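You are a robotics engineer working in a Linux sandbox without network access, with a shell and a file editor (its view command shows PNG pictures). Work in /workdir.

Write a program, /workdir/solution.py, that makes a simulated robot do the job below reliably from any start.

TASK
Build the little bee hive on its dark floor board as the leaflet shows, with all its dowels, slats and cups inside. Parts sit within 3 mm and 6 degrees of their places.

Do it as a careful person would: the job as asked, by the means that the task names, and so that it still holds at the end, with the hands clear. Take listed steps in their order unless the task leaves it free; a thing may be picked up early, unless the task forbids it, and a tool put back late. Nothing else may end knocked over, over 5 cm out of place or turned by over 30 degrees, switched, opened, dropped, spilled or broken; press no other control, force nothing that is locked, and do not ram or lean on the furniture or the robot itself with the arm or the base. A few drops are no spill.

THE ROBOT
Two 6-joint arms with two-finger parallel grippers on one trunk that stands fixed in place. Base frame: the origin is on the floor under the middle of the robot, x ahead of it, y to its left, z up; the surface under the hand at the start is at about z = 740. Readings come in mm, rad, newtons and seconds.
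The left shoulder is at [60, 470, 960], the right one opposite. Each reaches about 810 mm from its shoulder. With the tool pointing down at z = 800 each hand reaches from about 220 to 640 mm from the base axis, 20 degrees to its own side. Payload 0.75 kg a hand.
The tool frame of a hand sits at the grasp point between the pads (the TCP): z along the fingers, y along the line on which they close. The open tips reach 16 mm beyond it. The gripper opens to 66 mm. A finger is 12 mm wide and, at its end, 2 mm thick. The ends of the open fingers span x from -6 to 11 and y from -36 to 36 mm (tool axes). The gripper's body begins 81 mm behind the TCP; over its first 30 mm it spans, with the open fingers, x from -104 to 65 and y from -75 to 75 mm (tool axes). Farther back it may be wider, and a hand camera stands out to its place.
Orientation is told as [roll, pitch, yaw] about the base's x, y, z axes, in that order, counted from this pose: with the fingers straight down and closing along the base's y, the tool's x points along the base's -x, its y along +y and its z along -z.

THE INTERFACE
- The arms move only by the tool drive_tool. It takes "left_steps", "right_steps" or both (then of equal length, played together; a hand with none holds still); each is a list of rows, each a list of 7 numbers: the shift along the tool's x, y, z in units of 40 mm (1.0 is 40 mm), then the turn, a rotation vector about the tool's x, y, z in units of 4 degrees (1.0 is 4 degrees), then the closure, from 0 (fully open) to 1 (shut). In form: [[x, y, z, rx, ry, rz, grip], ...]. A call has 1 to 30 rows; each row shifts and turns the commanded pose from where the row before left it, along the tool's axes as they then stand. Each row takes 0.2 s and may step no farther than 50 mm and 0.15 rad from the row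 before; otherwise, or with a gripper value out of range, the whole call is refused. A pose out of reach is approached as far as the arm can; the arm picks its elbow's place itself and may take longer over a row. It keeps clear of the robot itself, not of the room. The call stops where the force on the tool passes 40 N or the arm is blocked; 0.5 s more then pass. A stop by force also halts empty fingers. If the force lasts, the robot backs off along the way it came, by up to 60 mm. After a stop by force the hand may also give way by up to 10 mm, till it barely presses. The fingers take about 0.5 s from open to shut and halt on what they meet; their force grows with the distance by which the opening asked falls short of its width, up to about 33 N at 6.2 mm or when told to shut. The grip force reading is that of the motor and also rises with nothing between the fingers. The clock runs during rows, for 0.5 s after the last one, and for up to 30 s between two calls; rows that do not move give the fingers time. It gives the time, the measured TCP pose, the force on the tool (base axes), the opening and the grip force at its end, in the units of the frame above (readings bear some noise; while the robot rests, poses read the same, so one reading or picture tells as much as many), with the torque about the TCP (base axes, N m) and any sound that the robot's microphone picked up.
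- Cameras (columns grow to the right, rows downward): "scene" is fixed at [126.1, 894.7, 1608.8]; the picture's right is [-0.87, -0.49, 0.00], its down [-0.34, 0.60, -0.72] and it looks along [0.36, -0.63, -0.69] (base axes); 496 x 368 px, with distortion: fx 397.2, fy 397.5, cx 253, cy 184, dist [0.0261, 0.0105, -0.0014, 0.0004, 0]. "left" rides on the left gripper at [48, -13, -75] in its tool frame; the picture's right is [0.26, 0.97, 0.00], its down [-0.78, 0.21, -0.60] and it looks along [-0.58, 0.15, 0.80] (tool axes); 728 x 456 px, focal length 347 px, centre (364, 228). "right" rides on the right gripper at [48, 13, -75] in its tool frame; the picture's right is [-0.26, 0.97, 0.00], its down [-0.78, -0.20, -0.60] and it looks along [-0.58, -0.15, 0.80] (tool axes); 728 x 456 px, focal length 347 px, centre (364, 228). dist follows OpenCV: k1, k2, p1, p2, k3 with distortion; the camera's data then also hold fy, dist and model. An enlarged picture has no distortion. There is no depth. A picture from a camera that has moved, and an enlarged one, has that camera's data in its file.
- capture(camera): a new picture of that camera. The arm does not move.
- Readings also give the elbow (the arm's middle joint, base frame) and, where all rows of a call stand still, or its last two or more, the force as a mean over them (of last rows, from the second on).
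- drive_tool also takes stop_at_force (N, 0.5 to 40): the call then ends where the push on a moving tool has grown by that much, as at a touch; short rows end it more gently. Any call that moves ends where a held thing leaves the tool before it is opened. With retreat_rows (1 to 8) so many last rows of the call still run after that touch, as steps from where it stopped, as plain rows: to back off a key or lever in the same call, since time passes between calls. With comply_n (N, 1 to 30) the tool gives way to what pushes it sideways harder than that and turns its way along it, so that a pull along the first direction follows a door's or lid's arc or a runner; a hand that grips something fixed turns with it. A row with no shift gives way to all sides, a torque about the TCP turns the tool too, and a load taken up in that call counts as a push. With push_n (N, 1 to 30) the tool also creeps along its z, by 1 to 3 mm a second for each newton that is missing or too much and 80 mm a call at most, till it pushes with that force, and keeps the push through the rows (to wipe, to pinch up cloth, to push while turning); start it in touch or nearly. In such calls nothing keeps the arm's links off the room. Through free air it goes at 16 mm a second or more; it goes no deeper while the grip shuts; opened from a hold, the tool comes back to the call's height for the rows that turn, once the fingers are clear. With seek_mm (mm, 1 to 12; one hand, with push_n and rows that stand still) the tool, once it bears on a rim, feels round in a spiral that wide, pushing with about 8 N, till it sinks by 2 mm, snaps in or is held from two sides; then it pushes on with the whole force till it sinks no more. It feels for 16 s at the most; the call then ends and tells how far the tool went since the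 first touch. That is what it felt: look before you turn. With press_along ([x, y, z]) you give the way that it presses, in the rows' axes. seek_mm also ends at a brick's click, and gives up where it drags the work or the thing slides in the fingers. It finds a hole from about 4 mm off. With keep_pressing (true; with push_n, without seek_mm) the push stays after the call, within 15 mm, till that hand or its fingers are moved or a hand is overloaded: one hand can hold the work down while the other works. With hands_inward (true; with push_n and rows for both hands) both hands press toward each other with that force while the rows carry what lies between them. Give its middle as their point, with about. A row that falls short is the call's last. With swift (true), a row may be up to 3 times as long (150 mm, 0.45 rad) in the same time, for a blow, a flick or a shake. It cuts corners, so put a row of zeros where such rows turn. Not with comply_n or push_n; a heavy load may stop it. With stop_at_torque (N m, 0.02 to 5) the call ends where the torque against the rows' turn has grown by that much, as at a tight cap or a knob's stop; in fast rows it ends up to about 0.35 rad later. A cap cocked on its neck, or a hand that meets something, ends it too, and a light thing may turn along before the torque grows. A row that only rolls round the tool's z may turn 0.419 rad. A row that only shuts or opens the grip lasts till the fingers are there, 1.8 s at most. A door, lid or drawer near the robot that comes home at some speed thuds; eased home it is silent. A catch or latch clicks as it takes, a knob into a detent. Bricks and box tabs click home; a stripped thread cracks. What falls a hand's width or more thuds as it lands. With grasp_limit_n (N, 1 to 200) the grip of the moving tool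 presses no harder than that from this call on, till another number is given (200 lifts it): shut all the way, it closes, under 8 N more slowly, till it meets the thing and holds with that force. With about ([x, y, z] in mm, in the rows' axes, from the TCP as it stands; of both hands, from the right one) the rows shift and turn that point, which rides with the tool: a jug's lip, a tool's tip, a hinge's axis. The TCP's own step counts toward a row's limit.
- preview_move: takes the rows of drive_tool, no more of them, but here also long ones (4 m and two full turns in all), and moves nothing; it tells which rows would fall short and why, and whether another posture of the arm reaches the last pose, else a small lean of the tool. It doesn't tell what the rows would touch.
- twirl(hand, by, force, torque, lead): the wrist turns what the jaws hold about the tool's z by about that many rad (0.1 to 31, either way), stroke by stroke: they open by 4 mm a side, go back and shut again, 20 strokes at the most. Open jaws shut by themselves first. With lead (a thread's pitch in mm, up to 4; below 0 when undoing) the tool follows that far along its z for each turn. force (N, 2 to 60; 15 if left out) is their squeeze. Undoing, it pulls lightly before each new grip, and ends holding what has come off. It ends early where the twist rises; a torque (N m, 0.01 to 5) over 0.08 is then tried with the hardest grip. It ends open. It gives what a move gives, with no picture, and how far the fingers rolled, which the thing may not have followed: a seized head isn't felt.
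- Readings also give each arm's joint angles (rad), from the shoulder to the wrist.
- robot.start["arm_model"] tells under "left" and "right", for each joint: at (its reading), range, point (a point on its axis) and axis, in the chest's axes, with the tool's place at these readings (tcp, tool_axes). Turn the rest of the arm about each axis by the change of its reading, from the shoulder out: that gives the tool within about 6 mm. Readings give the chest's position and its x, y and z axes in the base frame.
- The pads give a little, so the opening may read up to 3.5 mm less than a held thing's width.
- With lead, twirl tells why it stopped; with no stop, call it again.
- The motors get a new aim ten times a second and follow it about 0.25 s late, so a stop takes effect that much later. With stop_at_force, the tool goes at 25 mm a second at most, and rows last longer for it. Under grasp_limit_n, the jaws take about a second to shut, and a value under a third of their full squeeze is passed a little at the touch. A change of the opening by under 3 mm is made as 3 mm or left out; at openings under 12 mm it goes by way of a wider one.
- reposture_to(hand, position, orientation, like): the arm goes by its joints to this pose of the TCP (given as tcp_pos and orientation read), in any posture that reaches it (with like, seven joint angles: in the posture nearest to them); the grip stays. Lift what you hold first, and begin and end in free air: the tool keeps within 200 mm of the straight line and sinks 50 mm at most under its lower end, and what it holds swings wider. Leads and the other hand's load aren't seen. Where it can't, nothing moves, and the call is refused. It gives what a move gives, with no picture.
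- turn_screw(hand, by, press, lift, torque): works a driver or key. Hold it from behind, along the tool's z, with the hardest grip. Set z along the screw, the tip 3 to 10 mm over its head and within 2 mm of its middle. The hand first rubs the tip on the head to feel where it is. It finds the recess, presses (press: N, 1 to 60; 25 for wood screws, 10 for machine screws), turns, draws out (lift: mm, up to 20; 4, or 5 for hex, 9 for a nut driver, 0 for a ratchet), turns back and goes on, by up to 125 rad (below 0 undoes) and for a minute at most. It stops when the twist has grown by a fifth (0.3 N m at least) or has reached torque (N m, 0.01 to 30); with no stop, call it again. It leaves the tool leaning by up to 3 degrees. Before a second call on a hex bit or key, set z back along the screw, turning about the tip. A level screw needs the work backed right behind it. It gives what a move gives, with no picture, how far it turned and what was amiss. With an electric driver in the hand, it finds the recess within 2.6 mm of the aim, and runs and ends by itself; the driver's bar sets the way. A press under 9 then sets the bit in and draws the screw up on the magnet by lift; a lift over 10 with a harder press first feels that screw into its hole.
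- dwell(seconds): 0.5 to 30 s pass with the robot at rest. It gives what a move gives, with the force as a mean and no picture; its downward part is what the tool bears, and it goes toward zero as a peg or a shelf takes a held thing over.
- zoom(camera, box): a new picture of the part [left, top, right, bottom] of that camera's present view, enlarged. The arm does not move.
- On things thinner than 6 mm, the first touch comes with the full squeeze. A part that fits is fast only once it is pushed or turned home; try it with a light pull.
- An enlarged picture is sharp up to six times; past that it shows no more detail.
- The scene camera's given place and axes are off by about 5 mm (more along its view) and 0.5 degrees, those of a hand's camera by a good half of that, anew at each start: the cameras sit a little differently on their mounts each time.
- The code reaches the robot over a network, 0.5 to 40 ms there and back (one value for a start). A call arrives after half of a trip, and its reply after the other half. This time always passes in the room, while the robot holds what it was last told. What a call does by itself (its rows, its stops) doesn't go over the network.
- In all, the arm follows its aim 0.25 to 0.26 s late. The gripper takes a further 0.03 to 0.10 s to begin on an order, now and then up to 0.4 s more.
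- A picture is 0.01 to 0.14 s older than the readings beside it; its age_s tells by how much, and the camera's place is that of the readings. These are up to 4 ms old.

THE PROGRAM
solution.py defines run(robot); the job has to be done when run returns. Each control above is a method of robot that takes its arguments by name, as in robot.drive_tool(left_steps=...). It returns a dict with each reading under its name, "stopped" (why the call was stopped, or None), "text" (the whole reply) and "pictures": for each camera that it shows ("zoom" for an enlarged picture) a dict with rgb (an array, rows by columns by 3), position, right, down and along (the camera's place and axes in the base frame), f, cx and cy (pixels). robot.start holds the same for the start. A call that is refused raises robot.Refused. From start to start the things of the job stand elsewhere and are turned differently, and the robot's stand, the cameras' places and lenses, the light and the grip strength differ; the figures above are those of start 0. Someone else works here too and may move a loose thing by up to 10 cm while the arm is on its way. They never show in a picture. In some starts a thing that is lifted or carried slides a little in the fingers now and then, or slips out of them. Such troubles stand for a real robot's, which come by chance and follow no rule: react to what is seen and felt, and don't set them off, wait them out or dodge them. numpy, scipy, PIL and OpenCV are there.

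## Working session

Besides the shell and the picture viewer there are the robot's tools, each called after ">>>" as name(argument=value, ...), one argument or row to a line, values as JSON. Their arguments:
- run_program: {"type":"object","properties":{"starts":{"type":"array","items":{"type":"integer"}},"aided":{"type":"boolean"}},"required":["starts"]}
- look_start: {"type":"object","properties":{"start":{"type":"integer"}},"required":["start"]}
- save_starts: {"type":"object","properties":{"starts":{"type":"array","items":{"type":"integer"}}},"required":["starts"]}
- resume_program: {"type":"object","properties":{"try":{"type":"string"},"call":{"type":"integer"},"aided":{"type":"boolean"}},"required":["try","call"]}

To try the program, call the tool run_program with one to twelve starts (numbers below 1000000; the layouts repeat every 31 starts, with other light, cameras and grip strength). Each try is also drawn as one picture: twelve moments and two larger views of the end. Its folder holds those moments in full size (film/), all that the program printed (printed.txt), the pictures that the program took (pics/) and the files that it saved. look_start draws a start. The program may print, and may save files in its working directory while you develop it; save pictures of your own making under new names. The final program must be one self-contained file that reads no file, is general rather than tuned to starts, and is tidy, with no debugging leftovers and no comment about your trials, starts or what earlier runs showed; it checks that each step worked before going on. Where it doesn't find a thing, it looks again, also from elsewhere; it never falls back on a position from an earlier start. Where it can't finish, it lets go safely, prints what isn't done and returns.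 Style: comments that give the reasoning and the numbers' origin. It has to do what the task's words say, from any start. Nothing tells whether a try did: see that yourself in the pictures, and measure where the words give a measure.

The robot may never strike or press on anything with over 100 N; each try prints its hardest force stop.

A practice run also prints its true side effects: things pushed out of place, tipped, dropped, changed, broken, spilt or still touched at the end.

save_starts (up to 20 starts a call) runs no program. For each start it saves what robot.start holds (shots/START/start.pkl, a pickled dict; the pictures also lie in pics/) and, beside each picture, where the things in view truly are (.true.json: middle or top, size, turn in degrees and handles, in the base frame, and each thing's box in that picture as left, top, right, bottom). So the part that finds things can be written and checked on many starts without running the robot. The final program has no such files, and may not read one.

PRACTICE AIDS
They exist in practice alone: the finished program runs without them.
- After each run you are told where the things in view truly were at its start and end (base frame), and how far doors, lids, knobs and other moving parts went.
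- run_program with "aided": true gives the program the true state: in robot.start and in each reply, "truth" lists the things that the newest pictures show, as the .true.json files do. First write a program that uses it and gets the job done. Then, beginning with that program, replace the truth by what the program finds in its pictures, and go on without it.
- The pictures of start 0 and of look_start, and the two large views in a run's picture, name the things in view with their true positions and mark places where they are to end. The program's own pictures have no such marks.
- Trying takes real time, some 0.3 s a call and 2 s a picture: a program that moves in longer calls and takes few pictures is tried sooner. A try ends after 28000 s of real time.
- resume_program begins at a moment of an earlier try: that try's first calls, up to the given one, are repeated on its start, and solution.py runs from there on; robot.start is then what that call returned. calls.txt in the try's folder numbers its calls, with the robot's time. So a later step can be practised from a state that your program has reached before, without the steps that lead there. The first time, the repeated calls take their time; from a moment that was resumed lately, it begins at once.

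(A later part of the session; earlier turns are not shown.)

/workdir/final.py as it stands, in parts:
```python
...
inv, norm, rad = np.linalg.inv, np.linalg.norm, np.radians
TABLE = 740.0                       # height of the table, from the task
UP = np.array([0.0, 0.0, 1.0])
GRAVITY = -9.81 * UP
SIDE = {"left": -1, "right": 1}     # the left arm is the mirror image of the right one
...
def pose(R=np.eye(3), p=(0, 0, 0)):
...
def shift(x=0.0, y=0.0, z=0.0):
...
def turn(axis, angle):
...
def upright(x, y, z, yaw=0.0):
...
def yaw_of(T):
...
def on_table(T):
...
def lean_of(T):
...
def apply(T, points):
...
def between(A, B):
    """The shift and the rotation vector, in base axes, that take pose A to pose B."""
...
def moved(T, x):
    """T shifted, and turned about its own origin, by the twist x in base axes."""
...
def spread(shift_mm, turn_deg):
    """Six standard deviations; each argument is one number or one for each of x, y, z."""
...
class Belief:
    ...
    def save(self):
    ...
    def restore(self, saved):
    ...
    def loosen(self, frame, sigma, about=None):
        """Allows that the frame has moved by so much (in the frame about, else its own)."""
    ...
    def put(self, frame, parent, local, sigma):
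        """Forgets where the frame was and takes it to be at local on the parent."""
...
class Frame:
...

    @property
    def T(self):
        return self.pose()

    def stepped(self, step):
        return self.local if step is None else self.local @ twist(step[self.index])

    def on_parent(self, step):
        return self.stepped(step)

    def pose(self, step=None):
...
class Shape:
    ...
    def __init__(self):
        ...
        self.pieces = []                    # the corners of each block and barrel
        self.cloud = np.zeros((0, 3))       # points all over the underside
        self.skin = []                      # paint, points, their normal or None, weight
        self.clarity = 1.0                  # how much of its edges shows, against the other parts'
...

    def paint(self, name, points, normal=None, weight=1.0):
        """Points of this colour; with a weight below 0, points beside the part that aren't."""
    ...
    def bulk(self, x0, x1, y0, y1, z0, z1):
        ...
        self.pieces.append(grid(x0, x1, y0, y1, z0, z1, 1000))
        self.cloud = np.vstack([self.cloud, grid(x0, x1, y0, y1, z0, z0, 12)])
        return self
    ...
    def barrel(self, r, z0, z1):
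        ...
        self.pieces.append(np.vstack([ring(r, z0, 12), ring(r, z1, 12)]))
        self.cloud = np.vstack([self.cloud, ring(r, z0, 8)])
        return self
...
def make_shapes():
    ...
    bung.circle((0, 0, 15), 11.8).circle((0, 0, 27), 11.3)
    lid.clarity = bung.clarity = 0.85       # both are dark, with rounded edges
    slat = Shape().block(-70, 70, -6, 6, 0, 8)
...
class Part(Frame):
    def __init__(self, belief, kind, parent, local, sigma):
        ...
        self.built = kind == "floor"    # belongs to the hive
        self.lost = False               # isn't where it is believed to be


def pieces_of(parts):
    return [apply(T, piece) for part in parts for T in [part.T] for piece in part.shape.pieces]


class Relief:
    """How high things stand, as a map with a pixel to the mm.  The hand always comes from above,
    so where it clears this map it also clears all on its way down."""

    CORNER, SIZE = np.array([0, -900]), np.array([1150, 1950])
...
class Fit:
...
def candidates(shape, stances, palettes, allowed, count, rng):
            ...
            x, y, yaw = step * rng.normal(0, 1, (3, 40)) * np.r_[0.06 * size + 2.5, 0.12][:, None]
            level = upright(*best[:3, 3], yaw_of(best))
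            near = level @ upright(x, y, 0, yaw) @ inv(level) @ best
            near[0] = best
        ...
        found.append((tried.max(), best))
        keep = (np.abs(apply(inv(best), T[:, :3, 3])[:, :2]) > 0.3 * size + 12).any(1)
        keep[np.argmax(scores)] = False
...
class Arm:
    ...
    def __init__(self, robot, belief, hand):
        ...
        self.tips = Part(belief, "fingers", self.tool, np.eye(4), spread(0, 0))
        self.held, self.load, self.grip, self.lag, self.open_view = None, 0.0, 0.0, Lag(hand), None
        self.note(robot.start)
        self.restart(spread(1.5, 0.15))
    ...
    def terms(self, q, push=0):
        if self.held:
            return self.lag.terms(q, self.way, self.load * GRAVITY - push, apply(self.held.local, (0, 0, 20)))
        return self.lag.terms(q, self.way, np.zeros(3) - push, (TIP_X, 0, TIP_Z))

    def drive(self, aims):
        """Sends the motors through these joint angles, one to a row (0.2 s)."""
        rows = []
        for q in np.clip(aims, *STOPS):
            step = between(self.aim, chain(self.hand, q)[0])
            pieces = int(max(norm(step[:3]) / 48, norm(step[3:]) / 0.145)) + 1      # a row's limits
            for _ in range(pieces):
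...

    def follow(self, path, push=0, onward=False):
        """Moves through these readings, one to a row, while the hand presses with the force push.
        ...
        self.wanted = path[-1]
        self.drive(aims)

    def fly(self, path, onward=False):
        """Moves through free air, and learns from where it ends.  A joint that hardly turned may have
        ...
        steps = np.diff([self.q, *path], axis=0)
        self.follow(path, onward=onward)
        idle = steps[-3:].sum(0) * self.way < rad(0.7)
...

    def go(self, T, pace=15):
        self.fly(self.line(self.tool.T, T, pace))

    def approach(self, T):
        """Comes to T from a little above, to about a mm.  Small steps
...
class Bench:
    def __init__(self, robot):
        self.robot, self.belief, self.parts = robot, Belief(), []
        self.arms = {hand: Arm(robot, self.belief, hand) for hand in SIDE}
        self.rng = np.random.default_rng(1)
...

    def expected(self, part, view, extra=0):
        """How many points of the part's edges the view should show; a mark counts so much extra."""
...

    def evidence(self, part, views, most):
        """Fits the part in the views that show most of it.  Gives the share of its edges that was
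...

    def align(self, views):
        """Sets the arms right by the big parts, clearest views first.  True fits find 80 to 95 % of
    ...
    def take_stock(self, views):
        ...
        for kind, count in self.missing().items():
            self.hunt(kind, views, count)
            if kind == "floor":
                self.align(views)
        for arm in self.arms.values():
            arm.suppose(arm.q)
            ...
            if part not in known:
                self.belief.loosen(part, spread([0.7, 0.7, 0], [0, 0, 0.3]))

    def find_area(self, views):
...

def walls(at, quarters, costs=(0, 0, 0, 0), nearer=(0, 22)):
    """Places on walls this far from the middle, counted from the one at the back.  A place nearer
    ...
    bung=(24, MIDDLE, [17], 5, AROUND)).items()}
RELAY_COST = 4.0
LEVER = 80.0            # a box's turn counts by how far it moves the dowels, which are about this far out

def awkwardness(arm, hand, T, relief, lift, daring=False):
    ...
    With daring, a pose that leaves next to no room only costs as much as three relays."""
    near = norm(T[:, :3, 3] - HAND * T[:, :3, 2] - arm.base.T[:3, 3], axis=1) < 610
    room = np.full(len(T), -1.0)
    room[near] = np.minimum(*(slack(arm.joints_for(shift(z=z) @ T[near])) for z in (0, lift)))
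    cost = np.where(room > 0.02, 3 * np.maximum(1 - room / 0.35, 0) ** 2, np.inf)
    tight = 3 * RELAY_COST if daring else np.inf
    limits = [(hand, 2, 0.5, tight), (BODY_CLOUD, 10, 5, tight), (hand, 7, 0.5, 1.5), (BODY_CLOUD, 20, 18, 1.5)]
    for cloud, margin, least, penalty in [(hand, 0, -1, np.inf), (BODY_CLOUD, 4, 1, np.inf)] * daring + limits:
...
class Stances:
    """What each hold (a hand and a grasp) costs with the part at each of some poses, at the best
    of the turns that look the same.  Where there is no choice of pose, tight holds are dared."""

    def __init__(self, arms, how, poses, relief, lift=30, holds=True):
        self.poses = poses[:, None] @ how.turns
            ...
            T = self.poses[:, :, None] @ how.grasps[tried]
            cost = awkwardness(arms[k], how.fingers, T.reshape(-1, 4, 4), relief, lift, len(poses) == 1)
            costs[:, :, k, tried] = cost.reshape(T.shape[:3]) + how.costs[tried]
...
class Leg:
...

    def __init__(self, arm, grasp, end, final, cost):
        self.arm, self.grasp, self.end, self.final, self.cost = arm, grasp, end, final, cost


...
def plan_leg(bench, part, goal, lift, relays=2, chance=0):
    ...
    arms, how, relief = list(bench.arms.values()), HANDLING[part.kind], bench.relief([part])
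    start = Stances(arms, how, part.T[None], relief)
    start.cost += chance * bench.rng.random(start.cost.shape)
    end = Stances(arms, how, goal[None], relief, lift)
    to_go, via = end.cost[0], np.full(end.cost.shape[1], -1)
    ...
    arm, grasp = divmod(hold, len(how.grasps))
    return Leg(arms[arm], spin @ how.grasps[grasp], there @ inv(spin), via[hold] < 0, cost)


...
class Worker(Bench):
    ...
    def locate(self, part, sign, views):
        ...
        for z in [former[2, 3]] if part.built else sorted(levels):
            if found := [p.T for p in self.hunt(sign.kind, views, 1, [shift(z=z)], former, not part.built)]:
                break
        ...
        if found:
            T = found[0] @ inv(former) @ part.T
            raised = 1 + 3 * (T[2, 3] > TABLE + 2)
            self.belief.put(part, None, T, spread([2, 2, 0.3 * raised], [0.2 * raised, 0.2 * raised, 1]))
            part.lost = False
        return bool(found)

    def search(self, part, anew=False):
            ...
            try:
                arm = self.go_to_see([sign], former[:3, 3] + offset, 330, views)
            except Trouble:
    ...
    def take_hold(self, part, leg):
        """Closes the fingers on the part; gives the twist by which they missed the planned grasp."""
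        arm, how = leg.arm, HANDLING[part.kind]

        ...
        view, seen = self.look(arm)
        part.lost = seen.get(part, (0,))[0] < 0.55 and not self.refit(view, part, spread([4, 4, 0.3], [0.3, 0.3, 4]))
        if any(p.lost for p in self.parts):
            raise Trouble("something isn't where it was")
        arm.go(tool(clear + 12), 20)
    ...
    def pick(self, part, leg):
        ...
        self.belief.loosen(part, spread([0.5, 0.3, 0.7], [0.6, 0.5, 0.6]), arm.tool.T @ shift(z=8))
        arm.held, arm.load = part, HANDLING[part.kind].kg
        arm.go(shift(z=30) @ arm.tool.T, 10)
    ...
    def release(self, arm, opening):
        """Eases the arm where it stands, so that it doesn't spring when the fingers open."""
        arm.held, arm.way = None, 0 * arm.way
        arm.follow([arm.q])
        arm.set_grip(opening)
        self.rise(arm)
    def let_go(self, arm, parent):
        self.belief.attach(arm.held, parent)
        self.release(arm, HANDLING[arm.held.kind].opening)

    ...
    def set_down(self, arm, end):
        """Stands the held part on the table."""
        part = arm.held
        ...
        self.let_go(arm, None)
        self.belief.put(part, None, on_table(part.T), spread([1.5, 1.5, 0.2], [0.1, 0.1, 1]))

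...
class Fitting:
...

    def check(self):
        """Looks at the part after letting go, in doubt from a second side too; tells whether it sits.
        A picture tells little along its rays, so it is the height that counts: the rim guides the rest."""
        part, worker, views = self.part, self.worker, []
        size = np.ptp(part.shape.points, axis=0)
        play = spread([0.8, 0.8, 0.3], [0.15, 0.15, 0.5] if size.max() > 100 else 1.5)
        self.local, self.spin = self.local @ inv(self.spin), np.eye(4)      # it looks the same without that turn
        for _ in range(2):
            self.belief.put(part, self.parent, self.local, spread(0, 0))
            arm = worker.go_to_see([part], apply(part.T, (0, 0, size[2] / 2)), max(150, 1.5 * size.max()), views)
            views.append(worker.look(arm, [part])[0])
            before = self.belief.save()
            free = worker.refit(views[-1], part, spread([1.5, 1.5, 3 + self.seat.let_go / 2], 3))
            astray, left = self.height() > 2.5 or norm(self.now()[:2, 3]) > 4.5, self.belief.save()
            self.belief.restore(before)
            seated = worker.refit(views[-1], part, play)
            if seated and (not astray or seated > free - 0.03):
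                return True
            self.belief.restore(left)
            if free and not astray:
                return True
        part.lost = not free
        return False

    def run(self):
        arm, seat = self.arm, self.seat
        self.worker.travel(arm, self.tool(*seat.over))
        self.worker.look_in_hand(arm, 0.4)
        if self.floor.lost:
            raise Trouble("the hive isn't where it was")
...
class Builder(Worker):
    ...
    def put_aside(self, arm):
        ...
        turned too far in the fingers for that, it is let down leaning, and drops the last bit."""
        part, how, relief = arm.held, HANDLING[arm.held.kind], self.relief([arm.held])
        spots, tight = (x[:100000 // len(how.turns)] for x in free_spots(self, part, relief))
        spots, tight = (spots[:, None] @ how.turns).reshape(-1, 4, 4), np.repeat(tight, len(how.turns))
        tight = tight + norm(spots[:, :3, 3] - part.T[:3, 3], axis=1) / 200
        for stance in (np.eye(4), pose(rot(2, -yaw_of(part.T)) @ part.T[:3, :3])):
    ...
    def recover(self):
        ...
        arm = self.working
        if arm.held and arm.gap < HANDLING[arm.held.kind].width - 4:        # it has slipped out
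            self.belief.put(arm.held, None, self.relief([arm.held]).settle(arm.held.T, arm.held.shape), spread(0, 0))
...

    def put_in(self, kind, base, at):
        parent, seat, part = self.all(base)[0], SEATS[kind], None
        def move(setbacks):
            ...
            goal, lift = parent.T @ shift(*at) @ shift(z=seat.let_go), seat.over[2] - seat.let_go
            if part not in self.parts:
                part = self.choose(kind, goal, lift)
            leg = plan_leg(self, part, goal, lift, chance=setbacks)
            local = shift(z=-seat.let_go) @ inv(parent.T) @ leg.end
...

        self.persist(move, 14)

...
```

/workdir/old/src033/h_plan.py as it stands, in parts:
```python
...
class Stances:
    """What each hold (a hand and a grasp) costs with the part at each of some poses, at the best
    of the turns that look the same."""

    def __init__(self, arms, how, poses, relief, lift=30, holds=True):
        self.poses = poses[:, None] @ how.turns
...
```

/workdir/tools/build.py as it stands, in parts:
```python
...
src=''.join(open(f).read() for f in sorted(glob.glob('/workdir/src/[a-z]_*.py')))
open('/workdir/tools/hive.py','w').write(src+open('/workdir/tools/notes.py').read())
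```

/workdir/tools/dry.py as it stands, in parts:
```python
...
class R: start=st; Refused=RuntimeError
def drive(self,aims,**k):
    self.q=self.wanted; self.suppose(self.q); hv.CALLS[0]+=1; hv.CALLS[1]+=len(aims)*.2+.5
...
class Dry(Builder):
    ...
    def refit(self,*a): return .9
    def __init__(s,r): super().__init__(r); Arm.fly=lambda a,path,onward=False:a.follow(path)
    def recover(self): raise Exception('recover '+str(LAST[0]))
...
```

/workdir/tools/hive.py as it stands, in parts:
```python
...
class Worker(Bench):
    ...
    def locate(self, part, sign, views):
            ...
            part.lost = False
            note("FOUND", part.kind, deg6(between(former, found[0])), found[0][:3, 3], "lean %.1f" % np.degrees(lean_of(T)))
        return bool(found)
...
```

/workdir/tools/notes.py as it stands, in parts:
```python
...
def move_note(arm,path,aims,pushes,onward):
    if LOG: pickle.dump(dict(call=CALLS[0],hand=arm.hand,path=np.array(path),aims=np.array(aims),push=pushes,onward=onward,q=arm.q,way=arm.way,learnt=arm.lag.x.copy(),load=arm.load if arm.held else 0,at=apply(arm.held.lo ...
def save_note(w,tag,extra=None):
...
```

```bash
cd /workdir && python3 - <<'EOF'
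import glob,re
for d in sorted(glob.glob('runs/03[36]_start*')):
    L=open(d+'/log.txt').read().split('\n'); cur=[]; kind=None
    for i,l in enumerate(L):
        w=l.split()
        if len(w)>2 and w[1] in('LEG','CHECKPOINT') :
            if len(cur)>2: print(d[5:],kind,' | '.join(cur),'->',w[1])
            cur=[]
            if w[1]=='LEG': kind=w[2]
        if ' as left' in l or ' as seated' in l:
            cur.append((w[0]+' L' if 'left' in l else 'S')+L[i-1].split()[-1]+(' h'+w[-1] if 'left' in l else ''))
EOF
```

```text
036_start23 dowel 346 L74/66 h3.3 | S66/62 | 350 L89/61 h-0.0 | S88/61 -> CHECKPOINT
036_start25 slat 218 L69/126 h13.7 | S32/100 | 221 L49/48 h0.0 | S73/19 -> CHECKPOINT
036_start25 brood 483 L90/340 h4.8 | S47/347 | 486 L92/345 h4.8 | S49/343 -> LEG
036_start25 brood 514 L86/425 h5.4 | S83/424 | 517 L87/281 h5.2 | S59/278 -> LEG
036_start25 brood 565 L90/408 h4.8 | S45/419 | 568 L85/267 h5.1 | S59/270 -> LEG
036_start25 brood 613 L80/391 h5.2 | S76/391 | 616 L83/281 h8.3 | S42/293 -> LEG
036_start25 brood 722 L90/349 h4.9 | S85/347 | 725 L89/340 h4.8 | S51/328 -> LEG
036_start25 brood 753 L91/346 h4.7 | S53/349 | 756 L91/384 h5.1 | S88/385 -> CHECKPOINT
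036_start26 dowel 338 L75/68 h2.8 | S68/62 | 342 L89/61 h0.2 | S90/62 -> CHECKPOINT
```

```bash
cd /workdir && cat > /tmp/e4.py <<'EOF'
import sys; sys.path.insert(0,'/workdir/tools')
from ed import *
# --- slow easing and rising
sub('f_arm','''    def drive(self, aims):
        """Sends the motors through these joint angles, one to a row (0.2 s)."""
''','''    def drive(self, aims, stride):
        """Sends the motors through these joint angles, one to a row (0.2 s) of stride mm at most."""
''')
sub('f_arm','int(max(norm(step[:3]) / 48, norm(step[3:]) / 0.145)) + 1      # a row\'s limits','int(max(norm(step[:3]) / stride, norm(step[3:]) / 0.145)) + 1      # a row may turn 0.15 rad')
sub('f_arm','def follow(self, path, push=0, onward=False):','def follow(self, path, push=0, onward=False, stride=48):')
sub('f_arm','        self.drive(aims)\n','        self.drive(aims, stride)\n')
sub('f_arm','def fly(self, path, onward=False):','def fly(self, path, onward=False, stride=48):')
sub('f_arm','self.follow(path, onward=onward)','self.follow(path, 0, onward, stride)')
sub('f_arm','''    def go(self, T, pace=15):
        self.fly(self.line(self.tool.T, T, pace))
''','''    def go(self, T, pace=15):
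        """Goes straight to T.  The aims get no big jump, which would set a stretched arm swinging."""
        self.fly(self.line(self.tool.T, T, pace), stride=1.3 * pace)
''')
sub('f_arm','''        self.held, self.load, self.grip, self.lag, self.open_view = None, 0.0, 0.0, Lag(hand), None
''','''        self.held, self.how, self.grip, self.lag, self.open_view = None, None, 0.0, Lag(hand), None
''')
sub('f_arm','self.load * GRAVITY - push','self.how.kg * GRAVITY - push')
sub('i_skills','''        """Eases the arm where it stands, so that it doesn't spring when the fingers open."""
        arm.held, arm.way = None, 0 * arm.way
        arm.follow([arm.q])
''','''        """Eases the arm where it stands, so that it doesn't spring when the fingers open.  It does so
        slowly and keeps 1.5 N on, or the part could be jerked out of its place."""
        arm.held, arm.way = None, 0 * arm.way
        arm.follow([arm.q], -1.5 * UP, stride=4)
''')
sub('i_skills','self.release(arm, HANDLING[arm.held.kind].opening)','self.release(arm, arm.how.opening)')
# --- shapes
sub('c_shapes','''        self.cloud = np.zeros((0, 3))       # points all over the underside
''','''        self.cloud = np.zeros((0, 3))       # points all over the underside, and the top corners
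        self.stances = [np.eye(4)]          # the ways in which it can rest on the level 0
''')
sub('c_shapes','''    def paint(self, name''','''    @property
    def middle(self):
        return (self.cloud.min(0) + self.cloud.max(0)) / 2

    def topples(self, *angles):
        """It may also lie turned by these angles (degrees) about its y."""
        for T in turn(1, rad(angles)):
            self.stances.append(shift(*-apply(T, self.middle)[:2], -apply(T, self.cloud)[:, 2].min()) @ T)

    def paint(self, name''')
sub('c_shapes','grid(x0, x1, y0, y1, z0, z0, 12)])','grid(x0, x1, y0, y1, z0, z0, 12), self.pieces[-1][1::2]])')
sub('c_shapes','np.vstack([self.cloud, ring(r, z0, 8)])','np.vstack([self.cloud, ring(r, z0, 8), ring(r, z1, 8)])')
sub('c_shapes','''    lid.clarity = bung.clarity''','''    for shape, angles in ((dowel, [90]), (cup, [90, 180]), (bung, [90, 72, 180]), (plate, [90, -41, -119])):
        shape.topples(*angles)              # the odd angles: propped on the bung's stem or the plate's tube
    lid.clarity = bung.clarity''')
sub('c_shapes','''        self.lost = False               # isn't where it is believed to be
''','''        self.lost = False               # isn't where it is believed to be

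    @property
    def toppled(self):
        return len(self.shape.stances) > 1 and lean_of(self.T) > 0.4

    @property
    def centre(self):
        """A frame in its middle, with the base's axes."""
        return pose(p=apply(self.T, self.shape.middle))
''')
# --- finding
sub('d_vision','''            level = upright(*best[:3, 3], yaw_of(best))
''','''            level = upright(*apply(best, shape.middle), yaw_of(best))
''')
sub('d_vision','(np.abs(apply(inv(best), T[:, :3, 3])[:, :2]) > 0.3 * size + 12)','(np.abs(apply(inv(level) @ T, [shape.middle])[:, 0, :2]) > 0.3 * size + 12)')
span('g_bench','    def evidence(','    def align(','''    def evidence(self, part, views):
        """Fits the part in the four views that show most of it.  Gives the share of its edges that was
        found, and the number of points found less those missed: of its marks, and of all."""
        counts = np.array([self.expected(part, view, 10 * (part.kind == "slat")) for view in views])
        found, expected, marks = 0.0, 0, 0.0
        for k in np.argsort(-counts)[:4]:
            if counts[k] >= max(10, 0.15 * counts.max()):
                fit = Fit(views[k], [part], self.parts, 6000)
                (share, n), (mark_share, mark_n) = fit.quality(), fit.quality(marks=True)
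                found, expected, marks = found + share * n, expected + n, marks + (2 * mark_share - 1) * mark_n
                if share > (0.7 if part.shape.big else 0.55):
                    fit.accept()
        return found / max(expected, 15), marks, 2 * found - expected

    def confirm(self, kind, poses, views, sigma, former, fallen):
        """Takes up a part near the one of these poses that the edges bear out best, if they do.  In doubt
        it stands, and is turned as it was before."""
        before, best = self.belief.save(), None
        for T in poses:
            self.belief.restore(before)
            part = Part(self.belief, kind, None, T, spread(0, 0))
            self.belief.loosen(part, sigma, part.centre)
            share, merit, balance = self.evidence(part, views)
            if fallen and len(part.shape.stances) > 1:
                merit += balance - 8 * part.toppled
            elif former is not None:
                merit += 20 * part.T[:3, 0] @ former[:3, 0]
            note("confirm", kind, T[:3, 3].round(), part.T[:3, 3].round(), "lean %.0f yaw %.0f" % tuple(np.degrees([lean_of(part.T), yaw_of(part.T)])), round(share, 2), round(merit))
            if share > (0.6 if fallen or former is not None else 0.5) and (best is None or merit > best[0]):
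                best = merit, part, self.belief.save()
        self.belief.restore(best[2] if best else before)
        if best:
            self.parts.append(best[1])
            return best[1]

    def hunt(self, kind, views, wanted, level=None, former=None, fallen=False):
        """Looks in these views for so many more parts of a kind; gives those that it found.  One that
        has fallen may have toppled, lie on other things, or lean on those up to 30 mm high."""
        relief, shape, found = self.relief(), SHAPES[kind], []

        def allowed(T):
            reach = np.minimum(*(norm(T[:, :2, 3] - shoulder(hand)[:2, 3], axis=1) for hand in SIDE))
            free = np.abs(relief.headroom(T, shape.cloud, 0) + 14) < 18 if fallen else (
                relief.height(T[:, :3, 3], 5) < T[:, 2, 3] + 2)
            return (reach < 900) & (T[:, 0, 3] > 150) & free

        level = level or TABLE + REST_H * (kind == "slat" and not fallen)
        stances = shift(z=level) @ np.array(shape.stances if fallen else [np.eye(4)])
        palettes = [Palette(view, self.parts, self.rng) for view in views]
        aligned, least = views[0].arm.aligned, 0.25
        if kind == "rest":      # it has the table's colour, but lies under the three slats
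            slats = np.array([slat.T for slat in self.all("slat")])
            guesses = [(1, upright(*slats[:, :2, 3].mean(0), TABLE, yaw_of(slats[0])))] if len(slats) == 3 else []
        elif aligned:
            guesses = candidates(shape, stances, palettes, allowed, 2 * wanted + 2, self.rng)
            least += 0.04 * len(views)
        else:                   # as yet the views don't agree with one another: each makes its own guess
            guesses = [guess for p in palettes for guess in candidates(shape, stances, [p], allowed, 1, self.rng)]
            guesses = sorted(guesses, key=lambda guess: -guess[0])[:4]
        off = 2 + np.ptp(shape.cloud[:, :2], axis=0).mean() / 20 + 15 * (not aligned)
        for score, T in guesses:
            if len(found) < wanted and (kind == "rest" or score > least and allowed(T[None])[0]):
                note("score", round(score, 1))
                poses = T @ LOOK_ALIKE.get(kind, QUARTERS[:1])
                sigma = spread([off, off, 0.1], [0.1, 0.1, 2 if kind == "rest" else 6])
                uneven = fallen and relief.height(apply(T, shape.cloud), int(off)).max() > TABLE
                if len(stances) > 1:        # colours tell where a small part is, but not how it lies
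                    spots = upright(*apply(T, shape.middle)[:2], 0, rad(np.arange(0, 360, 30)))
                    poses = [spot @ stance for stance in stances
                             for spot in (spots[:1] if shape.barrels and abs(stance[2, 2]) > 0.9 else spots)]
                    sigma = spread([5, 5, 3], 10) if uneven else spread([5, 5, 0.2], [0.3, 0.3, 10])
                elif uneven:
                    poses, sigma = relief.settle(T, shape) @ inv(T) @ poses, spread([off, off, 3], [2.5, 2.5, 6])
                if part := self.confirm(kind, poses, views, sigma, former, fallen):
                    found.append(part)
                    relief = self.relief()
        return found

''')
sub('g_bench','''            self.hunt(kind, views, count)
''','''            self.hunt(kind, views, count)
            if self.area is not None and kind in self.missing():        # the work has begun
                self.hunt(kind, views, self.missing()[kind], fallen=True)
''')
sub('g_bench','''        self.robot, self.belief, self.parts = robot, Belief(), []
''','''        self.robot, self.belief, self.parts, self.area = robot, Belief(), [], None
''')
sub('g_bench','''                self.belief.loosen(part, spread([0.7, 0.7, 0], [0, 0, 0.3]))
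''','''                self.belief.loosen(part, spread([0.7, 0.7, 0], [0, 0, 0.3]), part.centre)
''')
sub('g_bench','''    def expected(self''','''    def lay(self, part, T):
        """Takes a part to rest at T, to within about 2 mm at its ends; less in height if it stands on
        the table."""
        yaw, up = 160 / np.ptp(part.shape.points, axis=0).max(), 0.8 if T[2, 3] > TABLE + 2 else 0.15
        self.belief.put(part, None, T, spread(0, 0))
        self.belief.loosen(part, spread([2, 2, 1.5 * up], [yaw * up, yaw * up, yaw]), part.centre)

    def expected(self''')
sub('i_skills','self.hunt(sign.kind, views, 1, [shift(z=z)], former, not part.built)','self.hunt(sign.kind, views, 1, z, former, not part.built)')
span('i_skills','''            T = found[0] @ inv(former) @ part.T''','''            part.lost = False
            note("FOUND"''','''            self.lay(part, found[0] @ inv(former) @ part.T)
''')
sub('i_skills','np.degrees(lean_of(T)))','np.degrees(lean_of(part.T)))')
sub('i_skills','former[:3, 3] + offset, 330','apply(former, sign.shape.middle) + offset, 330')
sub('i_skills','arm, how = leg.arm, HANDLING[part.kind]','arm, how = leg.arm, leg.how')
sub('i_skills','''        part.lost = seen.get(part, (0,))[0] < 0.55 and not self.refit(view, part, spread([4, 4, 0.3], [0.3, 0.3, 4]))
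''','''        part.lost = seen.get(part, (0,))[0] < 0.55 and not self.refit(
            view, part, spread([4, 4, 0.3], [0.3, 0.3, 4]), part.centre)
''')
sub('i_skills','arm.held, arm.load = part, HANDLING[part.kind].kg','arm.held, arm.how = part, leg.how')
sub('i_skills','"""Stands the held part on the table."""','"""Puts the held part on the table."""')
sub('i_skills','''        self.belief.put(part, None, on_table(part.T), spread([1.5, 1.5, 0.2], [0.1, 0.1, 1]))''','''        self.lay(part, moved(end, between(end, part.T) * [1, 1, 0, 0, 0, 1]))''')
# --- planning
sub('h_plan','''def walls(at''','''class Righting:
    """How a toppled part is taken: across its y, at the height z on its axis, from any side round about
    and as deeply as the table allows.  The tool can tilt by 40 degrees one way and by 50 the other
    before it meets the table, so a leg can turn the part by a quarter."""

    turns, kg = np.eye(4)[None], 0.0

    def __init__(self, width, z, insets, alike):
        self.width, self.opening, self.fingers, self.alike = width, width + 14, finger_cloud(width + 14), alike
        heading, tilt, inset = np.array(list(itertools.product((0, np.pi), rad(range(0, 360, 10)), insets))).T
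        self.grasps = pose(pointing(heading, tilt), z * UP) @ shift(-TIP_X, 0, inset - TIP_Z)
        self.costs = (max(insets) - inset) / 2


def walls(at''')
sub('h_plan','''RELAY_COST = 4.0
''','''SPINS = HANDLING["dowel"].turns
RIGHTING = dict(dowel=Righting(10, 15, (4, 1.5), np.vstack([SPINS, SPINS @ shift(z=30) @ turn(0, np.pi)])),
                cup=Righting(28, 14, (7,), SPINS), bung=Righting(24, 21, (6,), SPINS),
                plate=Righting(40, 25, (5, 1.5, -1.5), SPINS[:1]))
RELAY_COST = 4.0
''')
sub('h_plan','''    near = norm(T[:, :3, 3] - HAND * T[:, :3, 2] - arm.base.T[:3, 3], axis=1) < 610
''','''    near = (norm(T[:, :3, 3] - HAND * T[:, :3, 2] - arm.base.T[:3, 3], axis=1) < 610) & (T[:, 2, 2] < -0.3)
''')
sub('h_plan','''    cost = np.where(room > 0.02, 3 * np.maximum(1 - room / 0.35, 0) ** 2, np.inf)
''','''    cost = np.where(room > 0.02, 3 * np.maximum(1 - room / 0.35, 0) ** 2, np.inf)
    cost += 30 * T[:, 2, 1] ** 2        # the fingers should close level
''')
sub('h_plan','''    of the turns that look the same.  Where there is no choice of pose, tight holds are dared."""

    def __init__(self, arms, how, poses, relief, lift=30, holds=True):''','''    of the turns that look the same."""

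    def __init__(self, arms, how, poses, relief, lift=30, holds=True, daring=False):''')
sub('h_plan','relief, lift, len(poses) == 1)','relief, lift, daring)')
sub('h_plan','start = Stances(arms, how, part.T[None], relief)','start = Stances(arms, how, part.T[None], relief, daring=True)')
sub('h_plan','end = Stances(arms, how, goal[None], relief, lift)','end = Stances(arms, how, goal[None], relief, lift, daring=True)')
sub('h_plan','''    def __init__(self, arm, grasp, end, final, cost):
        self.arm, self.grasp, self.end, self.final, self.cost = arm, grasp, end, final, cost
''','''    def __init__(self, arm, how, grasp, end, final, cost):
        self.arm, self.how, self.grasp, self.end, self.final, self.cost = arm, how, grasp, end, final, cost
''')
sub('h_plan','''    return Leg(arms[arm], spin @ how.grasps[grasp], there @ inv(spin), via[hold] < 0, cost)
''','''    return Leg(arms[arm], how, spin @ how.grasps[grasp], there @ inv(spin), via[hold] < 0, cost)


def plan_righting(bench, part, chance):
    """The first leg of the cheapest way to stand a toppled part up, if there is a way, and the one of the
    part's look-alike poses that it starts from.  On the way it may be laid down twice, in any stance."""
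    arms, how, relief, rng = list(bench.arms.values()), RIGHTING[part.kind], bench.relief([part]), bench.rng
    start, spots = Stances(arms, how, part.T @ how.alike, relief, daring=True), free_spots(bench, part, relief)[0]
    if np.isfinite(start.cost).any() and len(spots):
        spots = rng.choice(spots, 1500) @ turn(2, rng.uniform(0, 7, 1500)) @ rng.choice(part.shape.stances, 1500)
        extra = np.where(relief.headroom(spots, part.shape.cloud, 15) > -1, 0, np.inf)
        extra += norm(spots[:, :3, 3] - part.T[:3, 3], axis=1) / 200
        costs = Stances(arms, how, spots, relief).cost + extra[:, None]
        to_go = np.where(lean_of(spots) < 0.1, 0, np.inf)[:, None]
        for _ in range(2):
            to_go = np.minimum(to_go, RELAY_COST + (costs + (costs + to_go).min(0)).min(1, keepdims=True))
        total = start.cost.min(0) + chance * rng.random(costs.shape[1]) + costs + to_go
        spot, hold = np.unravel_index(total.argmin(), total.shape)
        if np.isfinite(total.min()):
            arm, grasp = divmod(hold, len(how.grasps))
            leg = Leg(arms[arm], how, how.grasps[grasp], spots[spot], False, total.min())
            return leg, start.pose(start.cost[:, hold].argmin(), hold)
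''')
# --- the job
sub('j_job','''        part, how, relief = arm.held, HANDLING[arm.held.kind], self.relief([arm.held])
        spots, tight = (x[:100000 // len(how.turns)] for x in free_spots(self, part, relief))
        spots, tight = (spots[:, None] @ how.turns).reshape(-1, 4, 4), np.repeat(tight, len(how.turns))
''','''        part, how, turns, relief = arm.held, arm.how, HANDLING[arm.held.kind].turns, self.relief([arm.held])
        spots, tight = (x[:100000 // len(turns)] for x in free_spots(self, part, relief))
        spots, tight = (spots[:, None] @ turns).reshape(-1, 4, 4), np.repeat(tight, len(turns))
''')
sub('j_job','arm.gap < HANDLING[arm.held.kind].width - 4:','arm.gap < arm.how.width - 4:')
sub('j_job','''    def put_in(self''','''    def stand_up(self, chance):
        """Does one leg toward standing a toppled part up; tells whether there was one to do.  A part that
        no hand can get at has to wait: the things round it may yet be taken away."""
        for part in self.parts:
            if part.toppled and (plan := plan_righting(self, part, chance)):
                leg, T = plan
                note("LEG", part.kind, leg.arm.hand, "Righting", "cost %.0f lean %.0f > %.0f" % (leg.cost, *np.degrees([lean_of(T), lean_of(leg.end)])), "tilts", -np.degrees(np.arcsin([(T @ leg.grasp)[2, 0], (leg.end @ leg.grasp)[2, 0]])), T[:3, 3], leg.end[:3, 3])
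                self.lay(part, T)
                self.pick(part, leg)
                self.set_down(leg.arm, leg.end)
                self.search(part, anew=True)
                return True
        return False

    def put_in(self''')
sub('j_job','''            if part not in self.parts:
                part = self.choose(kind, goal, lift)
''','''            if part not in self.parts or part.toppled:
                part = self.choose(kind, goal, lift)
            if self.stand_up(setbacks):
                return False
''')
sub('j_job','self.persist(move, 14)','self.persist(move, 18)')
span('j_job','    def check(self):','    def run(self):','''    def check(self):
        """Looks at the part after letting go, in doubt from other sides too; tells whether it sits.  A picture
        tells little along its rays, so it is the height that counts: the rim guides the rest.  Each view
        has its say by the number of edge points that fit the seated part better than one astray."""
        part, worker, views, support = self.part, self.worker, [], 0
        size = np.ptp(part.shape.points, axis=0)
        play = spread([0.8, 0.8, 0.3], [0.15, 0.15, 0.5] if size.max() > 100 else 1.5)
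        self.local, self.spin = self.local @ inv(self.spin), np.eye(4)      # it looks the same without that turn
        for k in range(3):
            self.belief.put(part, self.parent, self.local, spread(0, 0))
            arm = worker.go_to_see([part], apply(part.T, (0, 0, size[2] / 2)), max(150, 1.5 * size.max()), views)
            views.append(worker.look(arm, [part])[0])
            before, count = self.belief.save(), worker.expected(part, views[-1])
            free = worker.refit(views[-1], part, spread([1.5, 1.5, 3 + self.seat.let_go / 2], 3))
            fitting_note(self, "as left %.2f" % free)
            astray, left = self.height() > 2.5 or norm(self.now()[:2, 3]) > 4.5, self.belief.save()
            self.belief.restore(before)
            seated = worker.refit(views[-1], part, play)
            support += count * (max(seated, free * (not astray), 0.3) - max(free * astray - 0.03, 0.55))
            fitting_note(self, "as seated %.2f support %.0f" % (seated, support))
            sits = support > (0 if k else 4)
            if not (sits and seated):
                self.belief.restore(left)
            if sits or k and support < -20:
                break
        part.lost = not (sits or free)
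        return sits

''')
EOF
python3 /tmp/e4.py && sed -i 's/load=arm.load if/load=arm.how.kg if/' tools/notes.py && sed -i 's/def drive(self,aims,\*\*k)/def drive(self,aims,*a,**k)/; s/lambda a,path,onward=False:/lambda a,path,onward=False,stride=0:/' tools/dry.py && python3 tools/build.py && python3 tools/final.py && grep -n "on_table\|HANDLING\[" src/*.py | cut -c1-150; python3 - <<'EOF'
import sys; sys.path.insert(0,'/workdir/tools')
from dev import *
for k,s in SHAPES.items(): print(k,s.middle,len(s.cloud),[S[:3,3] for S in s.stances[1:]])
print(grid(0,1,0,2,5,9,1000)[1::2])
EOF
```

```text
Traceback (most recent call last):
  File "/tmp/e4.py", line 66, in <module>
    sub('d_vision','''            level = upright(*best[:3, 3], yaw_of(best))
    ~~~^^^^^^^^^^^^^^^^^^^^^^^^^^^^^^^^^^^^^^^^^^^^^^^^^^^^^^^^^^^^^^^^^^^^^^
  File "/workdir/tools/ed.py", line 2, in sub
    s=open('/workdir/src/'+f.replace('.py','')+'.py').read(); assert s.count(a)==1,(f,a,s.count(a)); open('/workdir/src/'+f.replace('.py','')+'.py','w').write(s.replace(a,b))
                                                                     ^^^^^^^^^^^^^
AssertionError: ('d_vision', '            level = upright(*best[:3, 3], yaw_of(best))\n', 0)
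Traceback (most recent call last):
  File "<stdin>", line 3, in <module>
AttributeError: 'Shape' object has no attribute 'middle'
```

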